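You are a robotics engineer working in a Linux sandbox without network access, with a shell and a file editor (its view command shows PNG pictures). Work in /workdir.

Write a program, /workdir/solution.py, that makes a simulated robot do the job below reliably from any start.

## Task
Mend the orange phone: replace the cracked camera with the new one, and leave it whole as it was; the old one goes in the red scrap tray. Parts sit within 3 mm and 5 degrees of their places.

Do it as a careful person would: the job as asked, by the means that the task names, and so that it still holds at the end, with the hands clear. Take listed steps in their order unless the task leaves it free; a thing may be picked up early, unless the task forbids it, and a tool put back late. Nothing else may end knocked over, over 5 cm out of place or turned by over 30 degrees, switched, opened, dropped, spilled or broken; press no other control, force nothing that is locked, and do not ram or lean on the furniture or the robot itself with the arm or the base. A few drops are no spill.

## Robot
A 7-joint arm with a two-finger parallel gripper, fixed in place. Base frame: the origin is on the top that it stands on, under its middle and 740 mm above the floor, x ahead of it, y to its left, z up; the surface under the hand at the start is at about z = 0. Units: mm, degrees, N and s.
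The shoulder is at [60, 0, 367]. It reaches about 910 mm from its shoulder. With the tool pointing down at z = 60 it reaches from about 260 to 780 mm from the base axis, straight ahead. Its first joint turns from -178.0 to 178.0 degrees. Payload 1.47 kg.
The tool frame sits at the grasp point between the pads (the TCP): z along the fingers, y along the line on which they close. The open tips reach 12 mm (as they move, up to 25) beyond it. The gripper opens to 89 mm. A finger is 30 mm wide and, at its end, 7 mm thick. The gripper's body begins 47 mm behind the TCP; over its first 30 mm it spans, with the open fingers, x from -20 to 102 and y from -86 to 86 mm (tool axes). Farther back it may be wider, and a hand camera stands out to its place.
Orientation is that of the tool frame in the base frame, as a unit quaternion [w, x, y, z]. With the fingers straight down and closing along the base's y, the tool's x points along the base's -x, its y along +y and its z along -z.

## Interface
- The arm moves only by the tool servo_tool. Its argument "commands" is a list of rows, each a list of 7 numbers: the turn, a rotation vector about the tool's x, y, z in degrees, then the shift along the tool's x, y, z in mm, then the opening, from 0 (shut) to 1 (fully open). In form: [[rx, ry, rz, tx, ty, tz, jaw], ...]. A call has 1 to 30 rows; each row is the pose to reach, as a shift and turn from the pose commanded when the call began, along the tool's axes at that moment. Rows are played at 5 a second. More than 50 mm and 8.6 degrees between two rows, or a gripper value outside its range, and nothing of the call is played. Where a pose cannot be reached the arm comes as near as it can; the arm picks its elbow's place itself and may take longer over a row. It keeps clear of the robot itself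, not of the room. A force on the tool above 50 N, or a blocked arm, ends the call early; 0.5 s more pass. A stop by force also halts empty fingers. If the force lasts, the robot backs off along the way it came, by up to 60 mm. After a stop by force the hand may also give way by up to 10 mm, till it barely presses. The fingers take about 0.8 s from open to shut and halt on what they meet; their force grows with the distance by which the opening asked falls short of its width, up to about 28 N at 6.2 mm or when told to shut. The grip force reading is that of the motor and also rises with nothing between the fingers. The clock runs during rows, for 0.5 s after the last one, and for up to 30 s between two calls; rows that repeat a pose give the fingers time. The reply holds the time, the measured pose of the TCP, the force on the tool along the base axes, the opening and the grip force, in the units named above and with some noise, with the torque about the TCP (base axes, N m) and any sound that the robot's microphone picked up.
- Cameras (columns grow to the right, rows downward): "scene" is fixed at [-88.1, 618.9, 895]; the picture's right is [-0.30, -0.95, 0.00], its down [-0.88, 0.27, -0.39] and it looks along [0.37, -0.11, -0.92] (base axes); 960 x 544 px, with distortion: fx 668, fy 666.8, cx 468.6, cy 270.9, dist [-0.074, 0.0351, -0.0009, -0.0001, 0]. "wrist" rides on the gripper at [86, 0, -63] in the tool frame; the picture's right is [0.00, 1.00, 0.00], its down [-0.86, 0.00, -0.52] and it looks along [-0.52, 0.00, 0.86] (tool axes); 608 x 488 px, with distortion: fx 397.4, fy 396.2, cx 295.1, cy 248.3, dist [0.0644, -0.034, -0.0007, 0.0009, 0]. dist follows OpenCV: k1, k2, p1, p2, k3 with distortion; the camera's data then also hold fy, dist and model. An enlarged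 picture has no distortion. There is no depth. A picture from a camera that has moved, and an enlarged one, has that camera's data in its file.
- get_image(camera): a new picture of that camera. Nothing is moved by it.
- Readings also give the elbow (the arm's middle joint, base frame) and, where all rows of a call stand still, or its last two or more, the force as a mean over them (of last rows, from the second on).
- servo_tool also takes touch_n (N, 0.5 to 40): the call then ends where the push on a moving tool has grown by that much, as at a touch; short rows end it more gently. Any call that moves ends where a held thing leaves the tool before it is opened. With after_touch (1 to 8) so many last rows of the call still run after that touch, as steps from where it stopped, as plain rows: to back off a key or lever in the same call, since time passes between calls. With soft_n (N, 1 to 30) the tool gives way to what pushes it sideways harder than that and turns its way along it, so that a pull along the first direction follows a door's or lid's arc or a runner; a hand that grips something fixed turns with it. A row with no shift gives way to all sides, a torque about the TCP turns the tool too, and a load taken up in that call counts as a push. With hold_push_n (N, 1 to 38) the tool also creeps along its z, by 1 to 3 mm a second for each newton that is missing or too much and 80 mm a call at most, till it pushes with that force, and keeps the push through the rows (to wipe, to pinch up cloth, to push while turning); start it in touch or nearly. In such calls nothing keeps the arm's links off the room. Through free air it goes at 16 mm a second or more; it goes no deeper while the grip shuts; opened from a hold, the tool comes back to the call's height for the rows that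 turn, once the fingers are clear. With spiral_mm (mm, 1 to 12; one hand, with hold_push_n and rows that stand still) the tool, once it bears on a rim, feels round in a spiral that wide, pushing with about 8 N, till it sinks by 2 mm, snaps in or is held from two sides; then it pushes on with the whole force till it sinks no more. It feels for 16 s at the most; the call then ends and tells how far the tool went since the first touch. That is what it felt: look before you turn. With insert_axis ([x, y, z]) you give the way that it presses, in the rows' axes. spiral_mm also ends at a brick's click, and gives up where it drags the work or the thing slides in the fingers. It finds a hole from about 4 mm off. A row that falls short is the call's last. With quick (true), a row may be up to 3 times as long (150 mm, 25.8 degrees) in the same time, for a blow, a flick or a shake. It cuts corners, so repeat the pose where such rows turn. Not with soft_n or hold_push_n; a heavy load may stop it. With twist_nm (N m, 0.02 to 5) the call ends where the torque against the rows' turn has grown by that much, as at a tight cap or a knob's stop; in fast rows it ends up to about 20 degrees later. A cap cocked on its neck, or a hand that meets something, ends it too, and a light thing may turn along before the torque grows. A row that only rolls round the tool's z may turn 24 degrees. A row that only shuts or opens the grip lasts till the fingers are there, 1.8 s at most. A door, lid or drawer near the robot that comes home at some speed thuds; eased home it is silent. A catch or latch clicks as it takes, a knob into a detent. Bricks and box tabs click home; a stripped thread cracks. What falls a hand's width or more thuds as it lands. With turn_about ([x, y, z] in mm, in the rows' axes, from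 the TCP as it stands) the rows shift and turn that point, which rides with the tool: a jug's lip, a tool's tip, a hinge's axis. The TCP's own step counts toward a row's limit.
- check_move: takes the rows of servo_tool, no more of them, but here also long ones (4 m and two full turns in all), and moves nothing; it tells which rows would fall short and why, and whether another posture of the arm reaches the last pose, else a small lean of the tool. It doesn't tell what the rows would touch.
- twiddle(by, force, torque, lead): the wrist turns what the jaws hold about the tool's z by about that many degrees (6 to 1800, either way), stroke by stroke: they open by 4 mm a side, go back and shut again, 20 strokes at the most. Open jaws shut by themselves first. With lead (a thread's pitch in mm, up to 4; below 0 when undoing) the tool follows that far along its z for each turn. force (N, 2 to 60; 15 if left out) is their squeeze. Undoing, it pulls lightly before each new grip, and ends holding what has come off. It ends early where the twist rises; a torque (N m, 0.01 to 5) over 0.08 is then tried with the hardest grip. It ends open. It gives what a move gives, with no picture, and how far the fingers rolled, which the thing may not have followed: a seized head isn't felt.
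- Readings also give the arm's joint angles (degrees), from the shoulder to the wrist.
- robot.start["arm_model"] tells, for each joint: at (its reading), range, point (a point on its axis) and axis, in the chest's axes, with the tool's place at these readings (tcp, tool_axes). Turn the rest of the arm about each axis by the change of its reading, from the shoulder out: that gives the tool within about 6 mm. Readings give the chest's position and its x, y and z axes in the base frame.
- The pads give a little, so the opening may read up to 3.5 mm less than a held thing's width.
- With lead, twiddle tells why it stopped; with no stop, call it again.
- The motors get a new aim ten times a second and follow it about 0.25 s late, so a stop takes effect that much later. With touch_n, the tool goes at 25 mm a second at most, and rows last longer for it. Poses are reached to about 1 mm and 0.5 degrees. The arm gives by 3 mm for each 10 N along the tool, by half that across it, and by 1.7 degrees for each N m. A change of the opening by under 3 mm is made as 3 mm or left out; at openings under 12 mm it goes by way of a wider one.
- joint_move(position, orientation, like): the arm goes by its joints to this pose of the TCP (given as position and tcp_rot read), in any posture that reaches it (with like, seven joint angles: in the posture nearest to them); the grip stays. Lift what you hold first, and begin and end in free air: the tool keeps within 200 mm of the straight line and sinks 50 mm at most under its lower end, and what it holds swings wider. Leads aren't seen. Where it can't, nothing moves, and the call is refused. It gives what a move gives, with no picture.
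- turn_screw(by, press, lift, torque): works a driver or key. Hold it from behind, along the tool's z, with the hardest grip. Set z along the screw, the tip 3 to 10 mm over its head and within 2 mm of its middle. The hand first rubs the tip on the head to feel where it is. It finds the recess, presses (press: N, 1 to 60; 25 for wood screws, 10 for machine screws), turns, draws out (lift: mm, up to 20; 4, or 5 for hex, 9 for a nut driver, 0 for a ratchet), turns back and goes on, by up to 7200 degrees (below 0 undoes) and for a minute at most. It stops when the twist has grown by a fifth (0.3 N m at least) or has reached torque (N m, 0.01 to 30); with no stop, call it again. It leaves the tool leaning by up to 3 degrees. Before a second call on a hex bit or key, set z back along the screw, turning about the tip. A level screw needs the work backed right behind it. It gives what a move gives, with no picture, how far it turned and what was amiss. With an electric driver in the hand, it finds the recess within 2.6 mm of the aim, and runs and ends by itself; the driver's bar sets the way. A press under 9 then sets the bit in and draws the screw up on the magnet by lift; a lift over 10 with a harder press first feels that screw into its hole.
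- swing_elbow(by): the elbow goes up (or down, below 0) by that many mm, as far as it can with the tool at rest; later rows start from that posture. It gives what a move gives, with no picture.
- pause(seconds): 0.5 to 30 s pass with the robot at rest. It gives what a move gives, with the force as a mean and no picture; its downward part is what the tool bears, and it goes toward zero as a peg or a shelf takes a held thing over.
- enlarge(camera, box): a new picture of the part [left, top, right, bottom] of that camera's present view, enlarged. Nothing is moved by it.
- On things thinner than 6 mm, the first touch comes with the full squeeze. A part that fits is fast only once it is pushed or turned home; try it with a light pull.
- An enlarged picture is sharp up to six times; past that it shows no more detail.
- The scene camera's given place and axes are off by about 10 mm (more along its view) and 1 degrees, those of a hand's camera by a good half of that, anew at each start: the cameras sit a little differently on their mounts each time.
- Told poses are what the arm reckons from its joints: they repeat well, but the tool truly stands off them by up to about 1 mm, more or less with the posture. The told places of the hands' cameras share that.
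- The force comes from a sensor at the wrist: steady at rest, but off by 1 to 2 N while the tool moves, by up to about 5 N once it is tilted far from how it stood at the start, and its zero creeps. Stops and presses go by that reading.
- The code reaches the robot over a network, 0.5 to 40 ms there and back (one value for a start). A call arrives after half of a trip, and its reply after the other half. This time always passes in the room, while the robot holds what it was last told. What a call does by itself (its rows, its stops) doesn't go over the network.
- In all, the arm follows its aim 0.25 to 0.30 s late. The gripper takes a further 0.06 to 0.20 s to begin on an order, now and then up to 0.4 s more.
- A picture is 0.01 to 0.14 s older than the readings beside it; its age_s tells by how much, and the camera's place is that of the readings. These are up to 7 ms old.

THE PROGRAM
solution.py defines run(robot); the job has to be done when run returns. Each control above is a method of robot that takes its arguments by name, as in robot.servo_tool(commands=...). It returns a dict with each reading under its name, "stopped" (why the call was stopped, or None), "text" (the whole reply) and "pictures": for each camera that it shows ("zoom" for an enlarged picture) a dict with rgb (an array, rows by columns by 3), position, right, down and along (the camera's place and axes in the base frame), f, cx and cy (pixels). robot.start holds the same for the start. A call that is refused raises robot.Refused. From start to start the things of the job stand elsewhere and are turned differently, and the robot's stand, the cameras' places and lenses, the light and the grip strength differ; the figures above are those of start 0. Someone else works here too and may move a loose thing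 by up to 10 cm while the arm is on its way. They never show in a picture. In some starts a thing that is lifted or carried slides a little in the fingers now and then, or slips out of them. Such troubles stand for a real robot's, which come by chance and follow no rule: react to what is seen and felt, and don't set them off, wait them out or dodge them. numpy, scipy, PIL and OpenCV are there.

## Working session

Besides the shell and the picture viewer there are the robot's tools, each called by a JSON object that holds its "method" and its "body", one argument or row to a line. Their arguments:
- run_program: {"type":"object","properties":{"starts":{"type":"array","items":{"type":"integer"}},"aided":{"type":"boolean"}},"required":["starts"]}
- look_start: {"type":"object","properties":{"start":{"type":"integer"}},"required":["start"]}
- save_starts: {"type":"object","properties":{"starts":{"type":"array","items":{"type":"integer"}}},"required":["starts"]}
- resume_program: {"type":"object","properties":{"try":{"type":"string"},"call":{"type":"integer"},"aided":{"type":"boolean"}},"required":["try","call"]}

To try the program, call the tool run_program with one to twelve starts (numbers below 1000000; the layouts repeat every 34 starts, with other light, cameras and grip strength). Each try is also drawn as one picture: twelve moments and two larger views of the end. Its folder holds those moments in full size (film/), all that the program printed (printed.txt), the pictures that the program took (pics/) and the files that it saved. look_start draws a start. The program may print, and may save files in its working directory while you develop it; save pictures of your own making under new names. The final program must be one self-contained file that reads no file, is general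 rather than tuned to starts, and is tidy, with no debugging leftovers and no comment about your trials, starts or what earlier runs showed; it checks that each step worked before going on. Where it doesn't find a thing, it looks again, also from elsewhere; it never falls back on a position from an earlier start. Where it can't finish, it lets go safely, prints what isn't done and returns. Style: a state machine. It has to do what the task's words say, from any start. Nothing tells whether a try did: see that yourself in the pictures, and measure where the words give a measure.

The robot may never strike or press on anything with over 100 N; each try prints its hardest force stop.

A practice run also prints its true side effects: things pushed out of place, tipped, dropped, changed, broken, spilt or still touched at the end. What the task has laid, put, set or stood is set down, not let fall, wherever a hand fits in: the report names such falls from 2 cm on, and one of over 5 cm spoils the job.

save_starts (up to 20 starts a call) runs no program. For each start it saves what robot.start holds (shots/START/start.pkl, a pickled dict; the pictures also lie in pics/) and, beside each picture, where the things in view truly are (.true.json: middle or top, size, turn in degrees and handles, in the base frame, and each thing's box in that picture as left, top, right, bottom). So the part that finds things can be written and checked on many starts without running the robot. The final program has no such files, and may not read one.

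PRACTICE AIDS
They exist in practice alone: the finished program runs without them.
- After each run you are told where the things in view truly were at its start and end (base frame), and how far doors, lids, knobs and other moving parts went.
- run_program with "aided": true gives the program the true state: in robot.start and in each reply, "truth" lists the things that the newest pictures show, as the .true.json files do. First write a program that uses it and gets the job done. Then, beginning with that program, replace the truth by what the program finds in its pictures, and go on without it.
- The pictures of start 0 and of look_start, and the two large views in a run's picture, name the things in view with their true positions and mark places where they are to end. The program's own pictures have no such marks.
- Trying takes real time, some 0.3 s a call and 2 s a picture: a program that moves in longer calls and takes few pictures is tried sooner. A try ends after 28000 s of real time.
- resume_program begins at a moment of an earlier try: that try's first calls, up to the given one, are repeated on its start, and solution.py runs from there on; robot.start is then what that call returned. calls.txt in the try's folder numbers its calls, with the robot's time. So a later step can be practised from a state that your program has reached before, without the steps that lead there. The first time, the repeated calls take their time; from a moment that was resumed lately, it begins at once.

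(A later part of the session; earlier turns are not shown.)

```bash
cd /workdir && md5sum solution.py && ls runs | tail -15 && ls runs/075_start20 && cat dev/mont.py && cat dev/picof.py
```

```text
2381fac08531505b0d20dc5ed8f8d1f6  solution.py
074_start119
074_start120
074_start121
074_start136
074_start137
075_start20
075_start21
075_start22
075_start23
075_start24
075_start25
075_start26
075_start27
075_start28
075_start29
calls.txt
film
film.png
pics
printed.txt
solution.py
import sys
from PIL import Image, ImageDraw
out=sys.argv[1]; cols=int(sys.argv[2]); fs=sys.argv[3:]
ims=[Image.open(f).convert('RGB') for f in fs]
w=max(i.width for i in ims); h=max(i.height for i in ims)
rows=(len(ims)+cols-1)//cols
m=Image.new('RGB',(w*cols,h*rows))
for k,i in enumerate(ims):
    ImageDraw.Draw(i).text((3,3),'/'.join(fs[k].split('/')[-3:]),fill=(255,255,0))
    m.paste(i,((k%cols)*w,(k//cols)*h))
if m.width>2000: m=m.resize((2000,m.height*2000//m.width),Image.LANCZOS)
m.save(out)
import sys,glob,os
def pics(run):
    d=f'/workdir/runs/{run}'
    calls=[l.split() for l in open(d+'/calls.txt')]
    pc=[int(c[0]) for c in calls if len(c)>3 and c[3] in('get_image','enlarge')]
    fs=sorted([f for f in glob.glob(d+'/pics/*.png') if not os.path.basename(f).startswith('000')],key=lambda f:int(os.path.basename(f).split('_')[0]))
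    return dict(zip(pc,fs))
if __name__=='__main__':
    p=pics(sys.argv[1]); print(*[f for k,f in p.items() if int(sys.argv[2])<=k<=int(sys.argv[3])])
```

```bash
cd /workdir && for s in 20 21 22 23 24 25 26 27 28 29; do echo "== $s"; cat runs/075_start$s/printed.txt | tail -20; wc -l runs/075_start$s/calls.txt; done
```

```text
== 20
502 runs/075_start20/calls.txt
== 21
510 runs/075_start21/calls.txt
== 22
655 runs/075_start22/calls.txt
== 23
514 runs/075_start23/calls.txt
== 24
585 runs/075_start24/calls.txt
== 25
515 runs/075_start25/calls.txt
== 26
490 runs/075_start26/calls.txt
== 27
504 runs/075_start27/calls.txt
== 28
499 runs/075_start28/calls.txt
== 29
507 runs/075_start29/calls.txt
```

View /workdir/runs/075_start20/film.png

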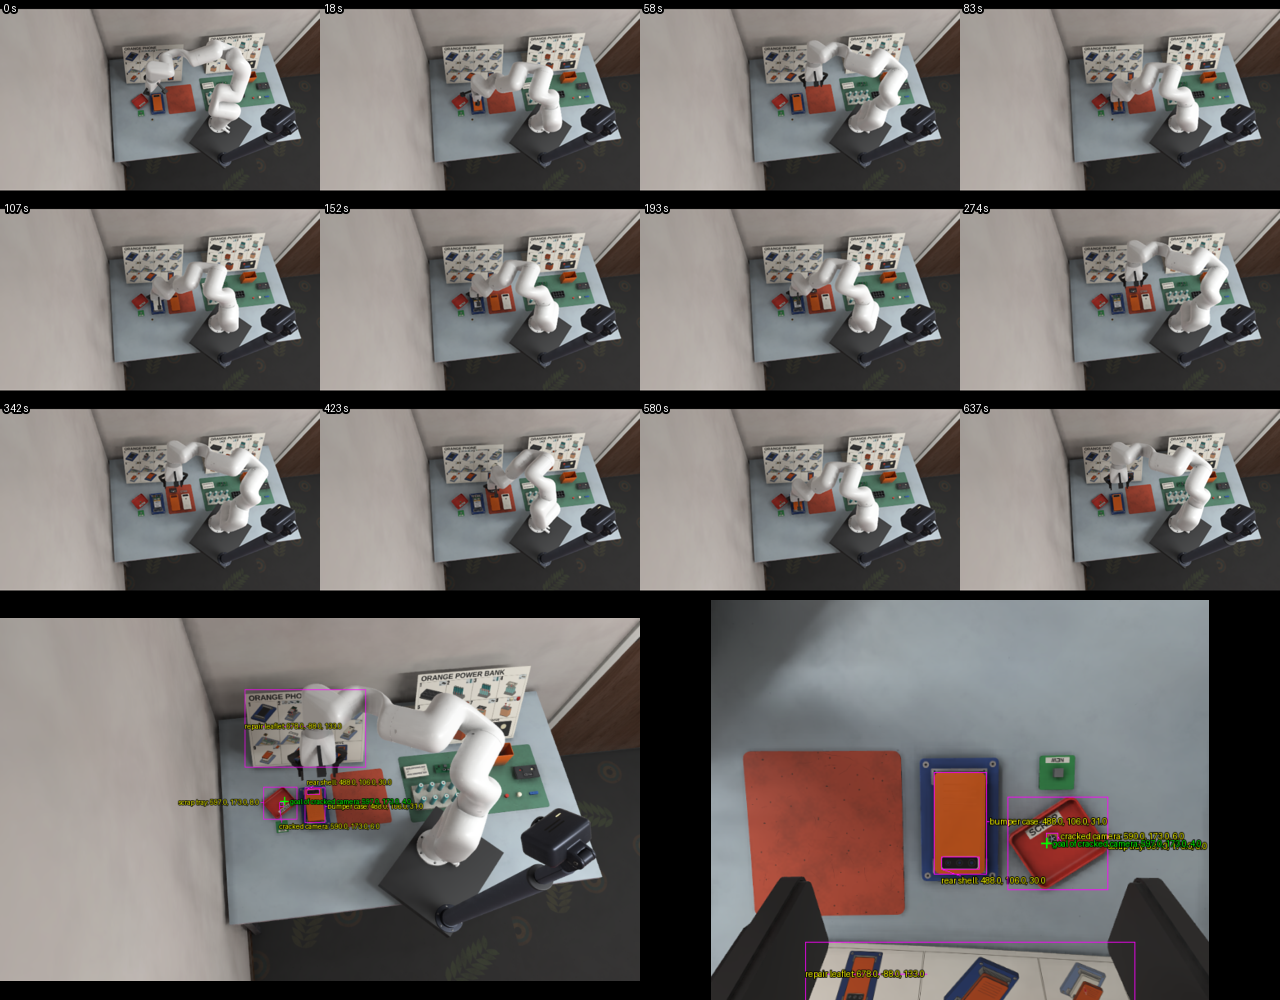

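```bash
cd /workdir && cat solution.py | sed -n 1,700p
```

```text
"""Mends the orange phone: strips it down to the cracked camera, scraps that, fits the new one and closes it up.

All places are in the frame of the phone's jig: x toward the phone's camera end, y to its left, z up from the bench.
"""
from copy import copy
from dataclasses import dataclass, field
from itertools import product
from typing import Callable

import cv2
import numpy as np
from scipy.ndimage import gaussian_filter1d
from scipy.optimize import least_squares
from scipy.spatial.transform import Rotation

OPEN = 88.8
SHOULDER = np.array([60.0, 0.0, 367.0])


# ---------------------------------------------------------------- geometry

def rigid(shift=(0, 0, 0), turn=(0, 0, 0)):
    """A 4 x 4 pose from a shift (mm) and a rotation vector (degrees)."""
    pose = np.eye(4)
    pose[:3, :3] = Rotation.from_rotvec(np.asarray(turn, float), degrees=True).as_matrix()
    pose[:3, 3] = shift
    return pose


def flat(x, y, z, yaw=0.0):
    return rigid((x, y, z), (0, 0, yaw))


def hand_pose(x, y, z, heading=180.0, lean=0.0):
    """Fingers down, hand camera toward heading; lean tips the hand away from its camera."""
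    return flat(x, y, z, heading) @ rigid(turn=(0, -lean, 0)) @ rigid(turn=(180, 0, 0))


def moved(pose, shift):
    return rigid(shift) @ pose


def placed(pose, place):
    return moved(pose, place - pose[:3, 3])


def apply(pose, points):
    return np.asarray(points, float) @ pose[:3, :3].T + pose[:3, 3]


def inverse(pose):
    return np.linalg.inv(pose)


def turn_of(pose):
    return Rotation.from_matrix(pose[:3, :3]).as_rotvec(degrees=True)


def yaw_of(pose):
    return float(np.degrees(np.arctan2(pose[1, 0], pose[0, 0])))


def tilt_of(pose):
    return float(np.degrees(np.arccos(np.clip(pose[2, 2], -1, 1))))


def wrap(angle, period=360.0):
    return (angle + period / 2) % period - period / 2


def direction(angle):
    return np.array([np.cos(np.radians(angle)), np.sin(np.radians(angle))])


def tool_pose(reading):
    w, x, y, z = reading["tcp_rot"]
    pose = rigid(reading["position"])
    pose[:3, :3] = Rotation.from_quat([x, y, z, w]).as_matrix()
    return pose


def camera_pose(picture):
    pose = rigid(picture["position"])
    axes = np.column_stack([picture["right"], picture["down"], picture["along"]])
    pose[:3, :3] = Rotation.from_matrix(axes).as_matrix()
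    return pose


def tip_depth(opening):
    """How far the fingertips reach beyond the TCP."""
    return float(np.interp(opening, [0, 12, 18, 27, 36, 44, 52.8, 61.9, 76.1, 88.8],
                           [24.5, 25.2, 25.3, 25.05, 24.5, 23.7, 22.5, 20.8, 16.8, 12.2]))


# ---------------------------------------------------------------- pictures

class View:
    """One picture with the pose of its camera and, for the hand's camera, of the fingers in front of it."""

    def __init__(self, picture, pose, tool=None, opening=OPEN, gains=(1, 1, 1)):
        self.rgb = np.asarray(picture["rgb"], np.float32) * np.asarray(gains, np.float32)
        self.pose, self.tool, self.opening = pose, tool, opening
        self.focal = np.array([picture["f"], picture.get("fy", picture["f"])], float)
        self.centre = np.array([picture["cx"], picture["cy"]], float)
        self.dist = np.asarray(picture.get("dist", np.zeros(5)), float)
        self.size = np.array(self.rgb.shape[1::-1])

    def within(self, frame):
        """The same view, told in another frame."""
        view = copy(self)
        view.pose, view.tool = inverse(frame) @ self.pose, inverse(frame) @ self.tool
        return view

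    def project(self, points, pose=None):
        local = apply(inverse(self.pose if pose is None else pose), points)
        depth = np.maximum(local[..., 2], 1e-3)
        x, y = np.clip(local[..., 0] / depth, -1.6, 1.6), np.clip(local[..., 1] / depth, -1.6, 1.6)
        k1, k2, p1, p2, k3 = self.dist
        r2 = np.minimum(x * x + y * y, 2.2)
        gain = 1 + r2 * (k1 + r2 * (k2 + r2 * k3))
        bent = np.stack([x * gain + 2 * p1 * x * y + p2 * (r2 + 2 * x * x),
                         y * gain + p1 * (r2 + 2 * y * y) + 2 * p2 * x * y], -1)
        return bent * self.focal + self.centre

    def sees(self, points):
        """Which points lie in the picture and not behind a finger."""
        pixels = self.project(points)
        seen = np.all((pixels >= 2) & (pixels <= self.size - 3), -1)
        if self.tool is not None:
            eye = apply(inverse(self.tool), self.pose[:3, 3])
            sight = apply(inverse(self.tool), points) - eye
            for x in (17, 0, -15):
                share = (x - eye[0]) / np.minimum(sight[..., 0], -1e-6)
                rise = tip_depth(self.opening) + 1 - eye[2] - share * sight[..., 2]
                beside = np.abs(eye[1] + share * sight[..., 1]) - self.opening / 2
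                seen &= ~((share < 1) & (rise > 0) & (beside > -1.2) & (beside < 11 + 0.8 * rise))
        return seen

    def slide_to(self, points, z):
        """Where the lines of sight through points meet the level z."""
        eye = self.pose[:3, 3]
        return eye + (points - eye) * (z - eye[2]) / (points[..., 2:] - eye[2])

    def sample(self, pixels):
        pixels = pixels.astype(np.float32)
        return cv2.remap(self.rgb, pixels[..., 0], pixels[..., 1], cv2.INTER_LINEAR, borderMode=cv2.BORDER_REPLICATE)

    def plan(self, grid, z):
        """The picture as seen from straight above on the level z, and where it holds."""
        points = grid.points(z)
        return self.sample(self.project(points)), self.sees(points)


class Grid:
    """A raster over the bench: columns run along x, rows along y."""

    def __init__(self, low, high, step):
        self.low, self.step = np.asarray(low, float), step
        self.shape = tuple(np.ceil((np.asarray(high) - self.low) / step).astype(int)[::-1] + 1)

    @classmethod
    def around(cls, centre, half, step):
        return cls(np.asarray(centre[:2]) - half, np.asarray(centre[:2]) + half, step)

    def points(self, z):
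        rows, columns = np.indices(self.shape)
        return np.dstack([self.place(np.dstack([columns, rows])), np.full(self.shape, z)])

    def place(self, cells):
        return self.low + np.asarray(cells, float) * self.step

    def cell(self, places):
        return (np.asarray(places, float)[..., :2] - self.low) / self.step


# ---------------------------------------------------------------- edge models

def outline(x, y, length, width, radius, spacing, top=0.0, bottom=None, rounding=0.0, hole=False):
    """Points round a rounded rectangle: place, normal into the air, top, bottom, rounding."""
    half = np.array([length, width]) / 2 - radius
    rows = []
    for side in range(4):
        normal, along = direction(90 * side), direction(90 * side + 90)
        out, span = abs(half @ normal), abs(half @ along)
        count = int(round(2 * span / spacing))
        rows += [(normal * (out + radius) + along * span * ((2 * k + 1) / count - 1), normal) for k in range(count)]
        count = int(round(np.pi / 2 * radius / spacing))
        for k in range(count):
            bend = direction(90 * (side + (k + 0.5) / count))
            rows.append((normal * out + along * span + bend * radius, bend))
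    return np.array([[x + place[0], y + place[1], *(-normal if hole else normal),
                      top, top if bottom is None else bottom, rounding] for place, normal in rows])


def circle(x, y, radius, spacing, **options):
    return outline(x, y, 2 * radius, 2 * radius, radius, spacing, **options)


class Shape:
    """The edges of a thing, about the middle of its top face; border tests the colours inside and outside them."""

    def __init__(self, *curves, border=None):
        table = np.vstack(curves)
        self.border = border
        self.places, self.normals = table[:, :2], table[:, 2:4]
        self.top, self.bottom, self.rounding = table[:, 4:].T
        self.radius = np.linalg.norm(self.places, axis=1).max()

    def edges(self, eye):
        """Where the edges show from an eye: a wall that faces it ends at its foot."""
        ahead = np.sum((eye[:2] - self.places) * self.normals, axis=1)
        slant = np.arctan2(np.maximum(-ahead, 0), eye[2] - self.top)
        inset = self.rounding * (1 - np.cos(slant))
        z = np.where(ahead > 0, self.bottom, self.top - self.rounding * (1 - np.sin(slant)))
        return np.column_stack([self.places - self.normals * inset[:, None], z])


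class Match:
    """Edges found in a view near those of a shape, each as a plane through the camera."""

    def __init__(self, view, shape, pose, reach):
        self.view = view
        eye = apply(inverse(pose), view.pose[:3, 3])
        points = shape.edges(eye)
        normals = np.column_stack([shape.normals, np.zeros(len(points))])
        tangents = np.cross([0, 0, 1], normals)
        self.pixel = np.linalg.norm(eye) / view.focal[0]
        reach = max(reach, 2 * self.pixel)
        step = max(self.pixel / 2, reach / 14)
        count = int(np.ceil(reach / step)) + 8
        offsets = np.arange(-count, count + 1) * step
        profile = points[:, None] + normals[:, None] * offsets[:, None]
        colours = np.mean([view.sample(view.project(apply(pose, profile + tangents[:, None] * k * 2 * step)))
                           for k in (-1, 0, 1)], axis=0)
        slope = gaussian_filter1d(colours, 1.5, axis=1, order=1)
        strength = 3.8 * np.linalg.norm(slope, axis=2)
        before, middle, after = strength[:, :-2], strength[:, 1:-1], strength[:, 2:]
        peaks = (middle >= before) & (middle > after) & (np.abs(offsets[1:-1]) <= reach)
        if shape.border is not None and self.pixel < 0.5:
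            peaks[:, 6:-6] &= shape.border(colours[:, :-14], colours[:, 14:])
        merit = peaks * middle / (middle + 25) * np.exp(-(offsets[1:-1] / reach) ** 2)
        best = (np.arange(len(points)), merit.argmax(axis=1))
        bend = np.minimum(before[best] - 2 * middle[best] + after[best], -1e-6)
        found = offsets[1:-1][best[1]] + step * np.clip(0.5 * (before[best] - after[best]) / bend, -1, 1)
        seen = view.sees(apply(pose, points))
        keep = seen & peaks[best] & (middle[best] > 13)
        planes = np.cross(points + normals * found[:, None] - eye, tangents)
        planes /= np.linalg.norm(planes, axis=1, keepdims=True)
        self.points = points[keep]
        self.planes = planes[keep] @ (inverse(view.pose) @ pose)[:3, :3].T
        self.weights = np.minimum(middle[best][keep] / 40, 1)
        self.seen, self.total = seen.sum(), len(points)

    def misfit(self, pose, camera=None):
        local = apply(inverse(self.view.pose if camera is None else camera) @ pose, self.points)
        return np.sum(local * self.planes, axis=1)

    def agreeing(self, pose):
        return np.sum(np.abs(self.misfit(pose)) < 0.25 + 0.7 * self.pixel)


def soften(residuals, scale):
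    """Residuals whose squares sum to a loss that forgives outliers."""
    return np.sign(residuals) * np.sqrt(np.log1p((residuals / scale) ** 2))


LEVEL = (9, 9, 0.01, 0.01, 0.01, 9)


def fit(views, shape, start, slack=LEVEL, reach=3.0, shown=0.6):
    """Fits a shape to views and gives its pose and the share of its edges that were found.

    slack is the doubt in shift and turn, shown the share of the shape that has to be in sight.
    """
    change = np.zeros(6)
    slack = np.asarray(slack, float)
    for share in (1, 0.7, 0.45, 0.3, 0.2):
        span = max(reach * share, 0.7)
        matches = [Match(view, shape, start @ rigid(change[:3], change[3:]), span) for view in views]

        def residuals(trial):
            pose = start @ rigid(trial[:3], trial[3:])
            return np.concatenate([trial / slack] + [
                0.6 * match.weights * soften(match.misfit(pose), span / 4) for match in matches])

        change = least_squares(residuals, change, x_scale=np.minimum(slack, 1), max_nfev=12).x
    pose = start @ rigid(change[:3], change[3:])
    seen = sum(max(match.seen, shown * match.total) for match in matches)
    return pose, sum(match.agreeing(pose) for match in matches) / seen


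def search(view, shape, grid, z, yaws, count=3):
    """The level poses at which a shape agrees best with the edges of a view."""
    image, valid = view.plan(grid, z)
    image = cv2.GaussianBlur(image, (0, 0), 0.8)
    gx, gy = cv2.Sobel(image, cv2.CV_32F, 1, 0) / 8, cv2.Sobel(image, cv2.CV_32F, 0, 1) / 8
    grain = np.dstack([(gx * gx - gy * gy).sum(-1), 2 * (gx * gy).sum(-1)])
    grain *= (valid / ((gx * gx + gy * gy).sum(-1) + 30))[..., None]
    half = int(shape.radius / grid.step) + 2
    grain = cv2.copyMakeBorder(cv2.GaussianBlur(grain, (0, 0), 0.8), *[half] * 4, cv2.BORDER_CONSTANT)
    upper = shape.top > -3
    angles = np.arctan2(shape.normals[upper, 1], shape.normals[upper, 0])
    found = []
    for yaw in yaws:
        cells = np.round(shape.places[upper] @ flat(0, 0, 0, yaw)[:2, :2].T / grid.step).astype(int) + half
        doubled = 2 * (angles + np.radians(yaw))
        template = np.zeros((2 * half + 1, 2 * half + 1, 2), np.float32)
        np.add.at(template, (cells[:, 1], cells[:, 0]), np.column_stack([np.cos(doubled), np.sin(doubled)]))
        _, score, _, cell = cv2.minMaxLoc(cv2.matchTemplate(grain, template, cv2.TM_CCORR))
        found.append((score, flat(*grid.place(cell), z, yaw)))
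    poses = []
    for _, pose in sorted(found, key=lambda entry: -entry[0]):
        if all(np.linalg.norm(pose[:2, 3] - other[:2, 3]) > 6 or abs(wrap(yaw_of(pose) - yaw_of(other))) > 12
               for other in poses):
            poses.append(pose)
    return poses[:count]


SCREWS = Shape(*[circle(72 * i, 42 * j, 4.05, 0.8) for i in (-1, 1) for j in (-1, 1)])
SCREW_HEIGHT, CASE_HEIGHT = 12.0, 36.0
CASE = Shape(outline(0, 0, 124.6, 61.6, 9, 3, bottom=-11.5, rounding=2.5),
             outline(47.6, 0, 17, 45.4, 4, 2, bottom=-1.4, hole=True),
             border=lambda inside, outside: (inside[..., 0] > 1.3 * inside[..., 2] + 6) & ~is_orange(outside))
SHELL = Shape(outline(0, 0, 121, 58, 7, 3, bottom=-10.3, rounding=1.5),
              outline(48, 0, 14.8, 43.6, 2.8, 2), circle(21.6, 0, 4.9, 1.5))
SHIELD = Shape(outline(0, 0, 37.7, 53.8, 1.5, 3, bottom=-0.8), circle(-8.6, -0.5, 4.95, 1),
               outline(-13.1, -13, 5.4, 4.4, 0, 1.2), outline(-4.05, -12.95, 6.9, 6.5, 0, 1.2),
               outline(-5.2, 12.75, 6.2, 6.5, 0, 1.2))
BRACKET_HOLES = ((-14.3, 3.75), (-0.5, 4.6), (14.5, 5.4))
BRACKET = Shape(outline(0, 0, 14, 47.8, 1.2, 1.5, bottom=-0.4),
                *[circle(0, y, radius, 1, bottom=-0.4, hole=True) for y, radius in BRACKET_HOLES])
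BRACKET_METAL = np.array([(x, y, 0) for x, y in product(np.linspace(-6, 6, 9), np.linspace(-22, 22, 25))
                          if all(np.hypot(x, y - middle) > radius + 1 for middle, radius in BRACKET_HOLES)])
CAMERA = Shape(outline(0, 0, 12.8, 12.8, 0.8, 0.8, rounding=0.25), circle(0, 0, 5.25, 0.7), circle(0, 0, 4.25, 1.5))
CAMERA_BACK = Shape(outline(0, 0, 12.8, 12.8, 0.8, 0.8, rounding=0.25))
< truncated lines 336-344 >
..., cv2.CC_STAT_AREA])
    return [grid.place(np.argwhere(labels == k)[:, ::-1]) for k in order
            if stats[k, cv2.CC_STAT_AREA] * grid.step ** 2 >= least]


def disc(diameter, grid):
    size = 2 * int(diameter / grid.step / 2) + 1
    return cv2.getStructuringElement(cv2.MORPH_ELLIPSE, (size, size))


def morph(mask, operation, diameter, grid):
    return cv2.morphologyEx(mask.astype(np.uint8), operation, disc(diameter, grid)) > 0


def channels(image):
    return np.moveaxis(image + 4, -1, 0)


def is_orange(image):
    red, green, blue = channels(image)
    return (red > 1.55 * green) & (green > 1.6 * blue)


def is_blue(image):
    red, green, blue = channels(image)
    return (blue > 1.55 * red) & (blue > 1.3 * green)


def is_red(image):
    red, green, blue = channels(image)
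    return (red > 1.5 * green) & (green < 1.6 * blue)


def is_green(image):
    red, green, blue = channels(image)
    return (green > 1.5 * red) & (green > 1.3 * blue)


def is_gold(image):
    red, green, blue = channels(image)
    return (green > 0.6 * red) & (green < 1.04 * red) & (green > 1.4 * blue) & (green - blue > 14)


def share_of(test, view, pose, places):
    """The share of these places on a thing whose colour passes a test."""
    points = apply(pose, places)
    seen = view.sees(points)
    return float(test(view.sample(view.project(points)[None])[0][seen]).mean()) if seen.any() else 0.0


def mottling(view, pose, places):
    """How much the shade differs between these places on a thing, beyond an even fall of the light."""
    places = places[view.sees(apply(pose, places))]
    if len(places) < 10:
        return 1.0
    shade = np.log(view.sample(view.project(apply(pose, places))[None])[0].mean(axis=1) + 10)
    terms = np.column_stack([places[:, :2], np.ones(len(places))])
    return float(np.percentile(np.abs(shade - terms @ np.linalg.lstsq(terms, shade, rcond=None)[0]), 80))


def patch(length, width, x=0.0, y=0.0, z=0.0):
    return np.array([[x + a * length, y + b * width, z]
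                     for a in np.linspace(-0.5, 0.5, 7) for b in np.linspace(-0.5, 0.5, 7)])


def spot_phone(view, grid):
    """The pose of the phone in its jig, from a view of the whole bench; None if it does not show."""
    image, valid = view.plan(grid, CASE_HEIGHT)
    orange = morph(is_orange(cv2.GaussianBlur(image, (0, 0), 1)) & valid, cv2.MORPH_OPEN, 10, grid)
    jig = np.vstack([patch(120, 6, y=side * 42, z=SCREW_HEIGHT - CASE_HEIGHT) for side in (-1, 1)])
    best, best_share = None, 0.5
    for places in blobs(orange, grid, 3000):
        centre, sides, angle = cv2.minAreaRect(places.astype(np.float32))
        if not (48 < min(sides) < 80 and 90 < max(sides) < 150):
            continue
        angle += 90 * (sides[0] < sides[1])
        yaws = angle + np.add.outer([0, 180], [-4, -2, 0, 2, 4]).ravel()
        for guess in search(view, CASE, Grid.around(centre, 90, 1.0), CASE_HEIGHT, yaws):
            pose, share = fit([view], CASE, guess, (9, 9, 9, 0.01, 0.01, 9), 4)
            window = share_of(is_orange, view, pose, patch(8, 30, x=47.6))
            if share > best_share and window < 0.5 and share_of(is_blue, view, pose, jig) > 0.3:
                best, best_share = moved(pose, view.slide_to(pose[:3, 3], CASE_HEIGHT) - pose[:3, 3]), share
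    return best


def calibrate(views):
    """From views of the jig's screws: how the hand's camera sits off its told pose, and where the jig is."""
    def unpack(values):
        return rigid(values[:3], values[3:6]), flat(values[6], values[7], SCREW_HEIGHT, values[8])

    def misfits(values):
        error, jig = unpack(values)
        return np.concatenate([match.misfit(jig, match.view.pose @ error) for match in matches])

    guesses = []
    for view in views:
        case = search(view, CASE, Grid.around((0, 0), 95, 1.0), CASE_HEIGHT, (-2, 0, 2), 1)[0]
        for reach in (7, 3):
            case, _ = fit([view], CASE, case, (9, 9, 9, 0.5, 0.5, 3), reach)
        guesses.append(case @ rigid((0, 0, SCREW_HEIGHT - CASE_HEIGHT)))
    doubt = np.array([10, 10, 10, 1, 1, 1, 20, 20, 5])
    values = np.zeros(9)
    for scales in ((10, 1.5), (1.5, 0.5)):
        matches = [Match(view, SCREWS, fit([view], SCREWS, guess, (2, 2, 2, 0.5, 0.5, 1), 2.5)[0], 0.8)
                   for view, guess in zip(views, guesses)]
        for scale in scales:
            values = least_squares(lambda trial: np.r_[soften(misfits(trial), scale), trial / doubt], values).x
        error, jig = unpack(values)
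        guesses = [view.pose @ inverse(view.pose @ error) @ jig for view in views]
    agreeing = np.sum(np.abs(misfits(values)) < 0.6) / (len(views) * len(SCREWS.places))
    return error, moved(jig, (0, 0, -SCREW_HEIGHT)), agreeing


def jig_drift(view):
    """How far the jig's screws show from where they should be; None if too few of them show."""
    best, best_share = None, 0.44
    for z in SCREW_HEIGHT + np.array([0, -2.5, 2.5]):
        guess = search(view, SCREWS, Grid.around((0, 0), 92, 0.6), z, (0,), 1)[0]
        pose, share = fit([view], SCREWS, guess, (3, 3, 3, 0.01, 0.01, 0.2), 2.0, 1.0)
        if share > best_share and np.linalg.norm(pose[:2, 3]) < 8:
            best, best_share = flat(*pose[:2, 3], pose[2, 3] - SCREW_HEIGHT, yaw_of(pose)), share
    return best


# ---------------------------------------------------------------- motion

class Trouble(Exception):
    """A step did not work; the state machine decides what comes next."""


class Hand:
    """Moves the tool. Poses are given in the working frame."""

    def __init__(self, robot):
        self.robot = robot
        self.reading = robot.start
        self.frame = np.eye(4)
        self.opening = OPEN
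        self.sounds = ""

    @property
    def pose(self):
        return inverse(self.frame) @ tool_pose(self.reading)

    @property
    def height(self):
        return self.pose[2, 3]

    @property
    def width(self):
        return self.reading["width"]

    @property
    def force(self):
        return np.asarray(self.reading.get("mean force", self.reading["contact_force"])) @ self.frame[:3, :3]

    def heard(self, sound):
        return sound in self.sounds

    def snapped(self):
        """Whether the last sound was that of a part going home."""
        return self.sounds.rfind("snap") > self.sounds.rfind("pop")

    def play(self, steps, **options):
        """Plays rows of (turn, shift) along the tool's axes; tells why they were cut short."""
        jaw = float(np.clip(self.opening / OPEN, 0, 1))
        rows = [[*map(float, step), jaw] for step in steps]
        self.reading = self.robot.servo_tool(commands=rows, **options)
        self.sounds += str(self.reading.get("heard", ""))
        return self.reading["stopped"]

    def rest(self, rows=2, **options):
        return self.play(np.zeros((rows, 6)), **options)

    def set_opening(self, opening, rows=2):
        self.opening = min(opening, OPEN)
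        self.rest(rows)

    def close(self, opening):
        """Closes the fingers and waits until they stand still."""
        self.opening = opening
        for _ in range(6):
            before = self.width
            if not self.rest(2) and abs(self.width - before) < 0.4:
                return

    def offset_to(self, goal):
        offset = inverse(self.pose) @ goal
        return np.r_[turn_of(offset), offset[:3, 3]]

    def move(self, goal, step=40.0, **options):
        """Goes straight to a pose, in as many calls as that takes."""
        while True:
            offset = self.offset_to(goal)
            turn = 7.5 if np.hypot(*offset[:2]) > 2 else 8.2
            count = int(max(1, np.ceil(np.linalg.norm(offset[3:]) / step), np.ceil(np.linalg.norm(offset[:3]) / turn)))
            shares = np.arange(1, count + 1) / count
            if count > 1:
                shares = np.r_[0.4 / count, shares[:-1], 1 - 0.4 / count, 1]
            stopped = self.play(np.outer(shares[:30], offset), **options)
            if stopped or len(shares) <= 30:
                return stopped

    def shift(self, by, step=40.0, **options):
        return self.move(moved(self.pose, by), step, **options)

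    def settle(self, goal, within=0.25, tries=7):
        """Creeps up on a pose until the measured pose agrees with it."""
        for _ in range(tries):
            offset = self.offset_to(goal)
            if np.hypot(*offset[3:5]) < within and abs(offset[5]) < 2 * within and np.abs(offset[:3]).max() < within:
                return
            if np.linalg.norm(offset[3:]) > 3 or np.linalg.norm(offset[:3]) > 2:
                self.move(goal, 20)
            else:
                self.play([0.65 * offset] * 2)

    def touch_down(self, depth, force=2.5, step=1.0):
        """Sinks by up to depth; true if something was met on the way."""
        down = self.pose[:3, :3].T @ [0, 0, -1]
        while depth > 1e-6:
            count = int(min(30, np.ceil(depth / step)))
            stretch = min(depth, count * step)
            if self.play([np.r_[0, 0, 0, down * stretch * k / count] for k in range(1, count + 1)], touch_n=force):
                return True
            depth -= stretch
        return False

    def sink(self, goal, force=2.5):
        """Sinks to a pose, steering to stay straight above it; true if something was met on the way."""
        for _ in range(20):
            if self.height < goal[2, 3] + 0.5:
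                break
            offset = self.offset_to(moved(goal, (0, 0, max(self.height - goal[2, 3] - 3, 0))))
            offset[:5] *= 0.6
            if self.play(np.outer((0.4, 0.7, 1), offset), touch_n=force):
                return True
        return False

    def unload(self):
        """Lets a push die away, so that the hand does not jump when the grip opens."""
        self.rest(3)
        for _ in range(10):
            if np.abs(self.force).max() < 3.5:
                return
            self.play([np.r_[0, 0, 0, self.force @ self.pose[:3, :3] * (0.17, 0.17, 0.24)]] * 4)

    def bearing(self, pose):
        x, y, _ = apply(self.frame, pose[:3, 3]) - SHOULDER
        return float(np.degrees(np.arctan2(y, x)))

    def wrist_angle(self, pose):
        """About what the last joint reads with the tool at this pose."""
        return wrap(self.bearing(pose) - yaw_of(self.frame @ pose))

    def reaches(self, pose):
        wrist = apply(self.frame @ pose, (0, 0, -247)) - SHOULDER
        return np.hypot(*wrist[:2]) > 240 and np.linalg.norm(wrist) < 708 and abs(self.wrist_angle(pose)) < 166

    def go(self, goal, step=40.0):
        """A move through free air."""
        stopped = self.move(goal, step)
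        if stopped:
            raise Trouble(f"a move was cut short ({stopped})")

    def rise(self, level, step=15.0):
        if self.height < level - 1.5:
            self.go(moved(self.pose, (0, 0, level - self.height)), step)

    def climb(self, level):
        """Rises in the base frame; where the arm is blocked, it swings a little toward the robot's front first."""
        for _ in range(5):
            if self.height > level - 1.5 or not self.shift((0, 0, level - self.height)):
                return
            self.move(flat(0, 0, 0, -8 * np.sign(self.bearing(self.pose))) @ self.pose)
        raise Trouble("the arm cannot rise")

    def route(self, goal, spacing):
        """Poses on the way to a goal, at most so many degrees apart, turning the way that the wrist allows."""
        start = self.pose
        turn = wrap(self.bearing(goal) - self.bearing(start)) + self.reading["joint angles"][6] - self.wrist_angle(goal)
        turn += wrap(yaw_of(goal) - yaw_of(start) - turn)
        shares = np.linspace(0, 1, int(abs(turn) // spacing) + 2)[1:-1]
        return [placed(flat(0, 0, 0, share * turn) @ start, start[:3, 3] + share * (goal - start)[:3, 3])
                for share in shares] + [goal]

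    def travel(self, goal, step=40.0):
        for pose in self.route(goal, 140):
            self.go(pose, step)

    def is_twisted(self):
        joints = self.reading["joint angles"]
        return max(abs(joints[2]), abs(joints[4]), abs(joints[6] - self.wrist_angle(self.pose))) > 45

    def unwind(self, goal):
        """Goes to a pose high over the bench and takes up the posture with the elbow on top."""
        pose = self.frame @ goal
        x, y, z, w = Rotation.from_matrix(pose[:3, :3]).as_quat()
        self.reading = self.robot.joint_move(position=pose[:3, 3].tolist(), orientation=[w, x, y, z],
                                             like=[self.bearing(goal), 10, 0, 100, 0, 70, self.wrist_angle(goal)])


# ---------------------------------------------------------------- the bench

BENCH_COLOUR = np.array([120.0, 140.0, 155.0])
MAT_HEIGHT, TRAY_HEIGHT, TRAY_DEPTH, PLATE_HEIGHT, POST_HEIGHT = 2.0, 16.0, 12.0, 3.0, 11.0


class Eyes:
    """The hand's camera, corrected for how it sits on its mount and for the colour of the light."""

    def __init__(self, hand):
        self.hand, self.robot = hand, hand.robot
        self.lens = self.robot.start["pictures"]["wrist"]
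        self.mount = inverse(tool_pose(self.robot.start)) @ camera_pose(self.lens)
        self.error = np.eye(4)
        self.gains = np.ones(3)

    def view(self, picture):
        told = inverse(self.hand.frame) @ camera_pose(picture)
        return View(picture, told @ self.error, told @ inverse(self.mount), self.hand.width, self.gains)

    def look(self):
        return self.view(self.robot.get_image(camera="wrist")["pictures"]["wrist"])

    def enlarge(self, box):
        return self.view(self.robot.enlarge(camera="wrist", box=[int(edge) for edge in box])["pictures"]["zoom"])

    def look_at(self, pose, length, width):
        """An enlarged view of a rectangle."""
        view = View(self.lens, self.hand.pose @ self.mount @ self.error)
        pixels = view.project(apply(pose, patch(length, width)))
        scale = np.clip(np.max(np.ptp(pixels, axis=0) / view.size), 1 / 6, 0.99)
        size = view.size * scale
        corner = np.clip((pixels.min(0) + pixels.max(0) - size) / 2, 0, view.size - 1 - size)
        return self.enlarge(np.r_[corner, corner + size])

    def quarters(self):
        size = np.array(self.lens["rgb"].shape[1::-1]) - 1
        return [self.enlarge(np.r_[size * corner, size * np.add(corner, 0.57)])
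                for corner in ((0, 0), (0.43, 0), (0, 0.43), (0.43, 0.43))]


class Block:
    """A box that the hand has to keep off; its pose is that of its top face."""

    def __init__(self, pose, length, width):
        self.pose, self.half = pose, np.array([length, width]) / 2

    def beside(self, points):
        beyond = np.abs(apply(inverse(self.pose), points)[..., :2]) - self.half
        return np.linalg.norm(np.maximum(beyond, 0), axis=-1) + np.minimum(beyond.max(axis=-1), 0)

    def gap(self, points):
        above = points[..., 2] - self.pose[2, 3]
        return np.where(above > 0.3, np.maximum(self.beside(points), 2 + above), self.beside(points))
```

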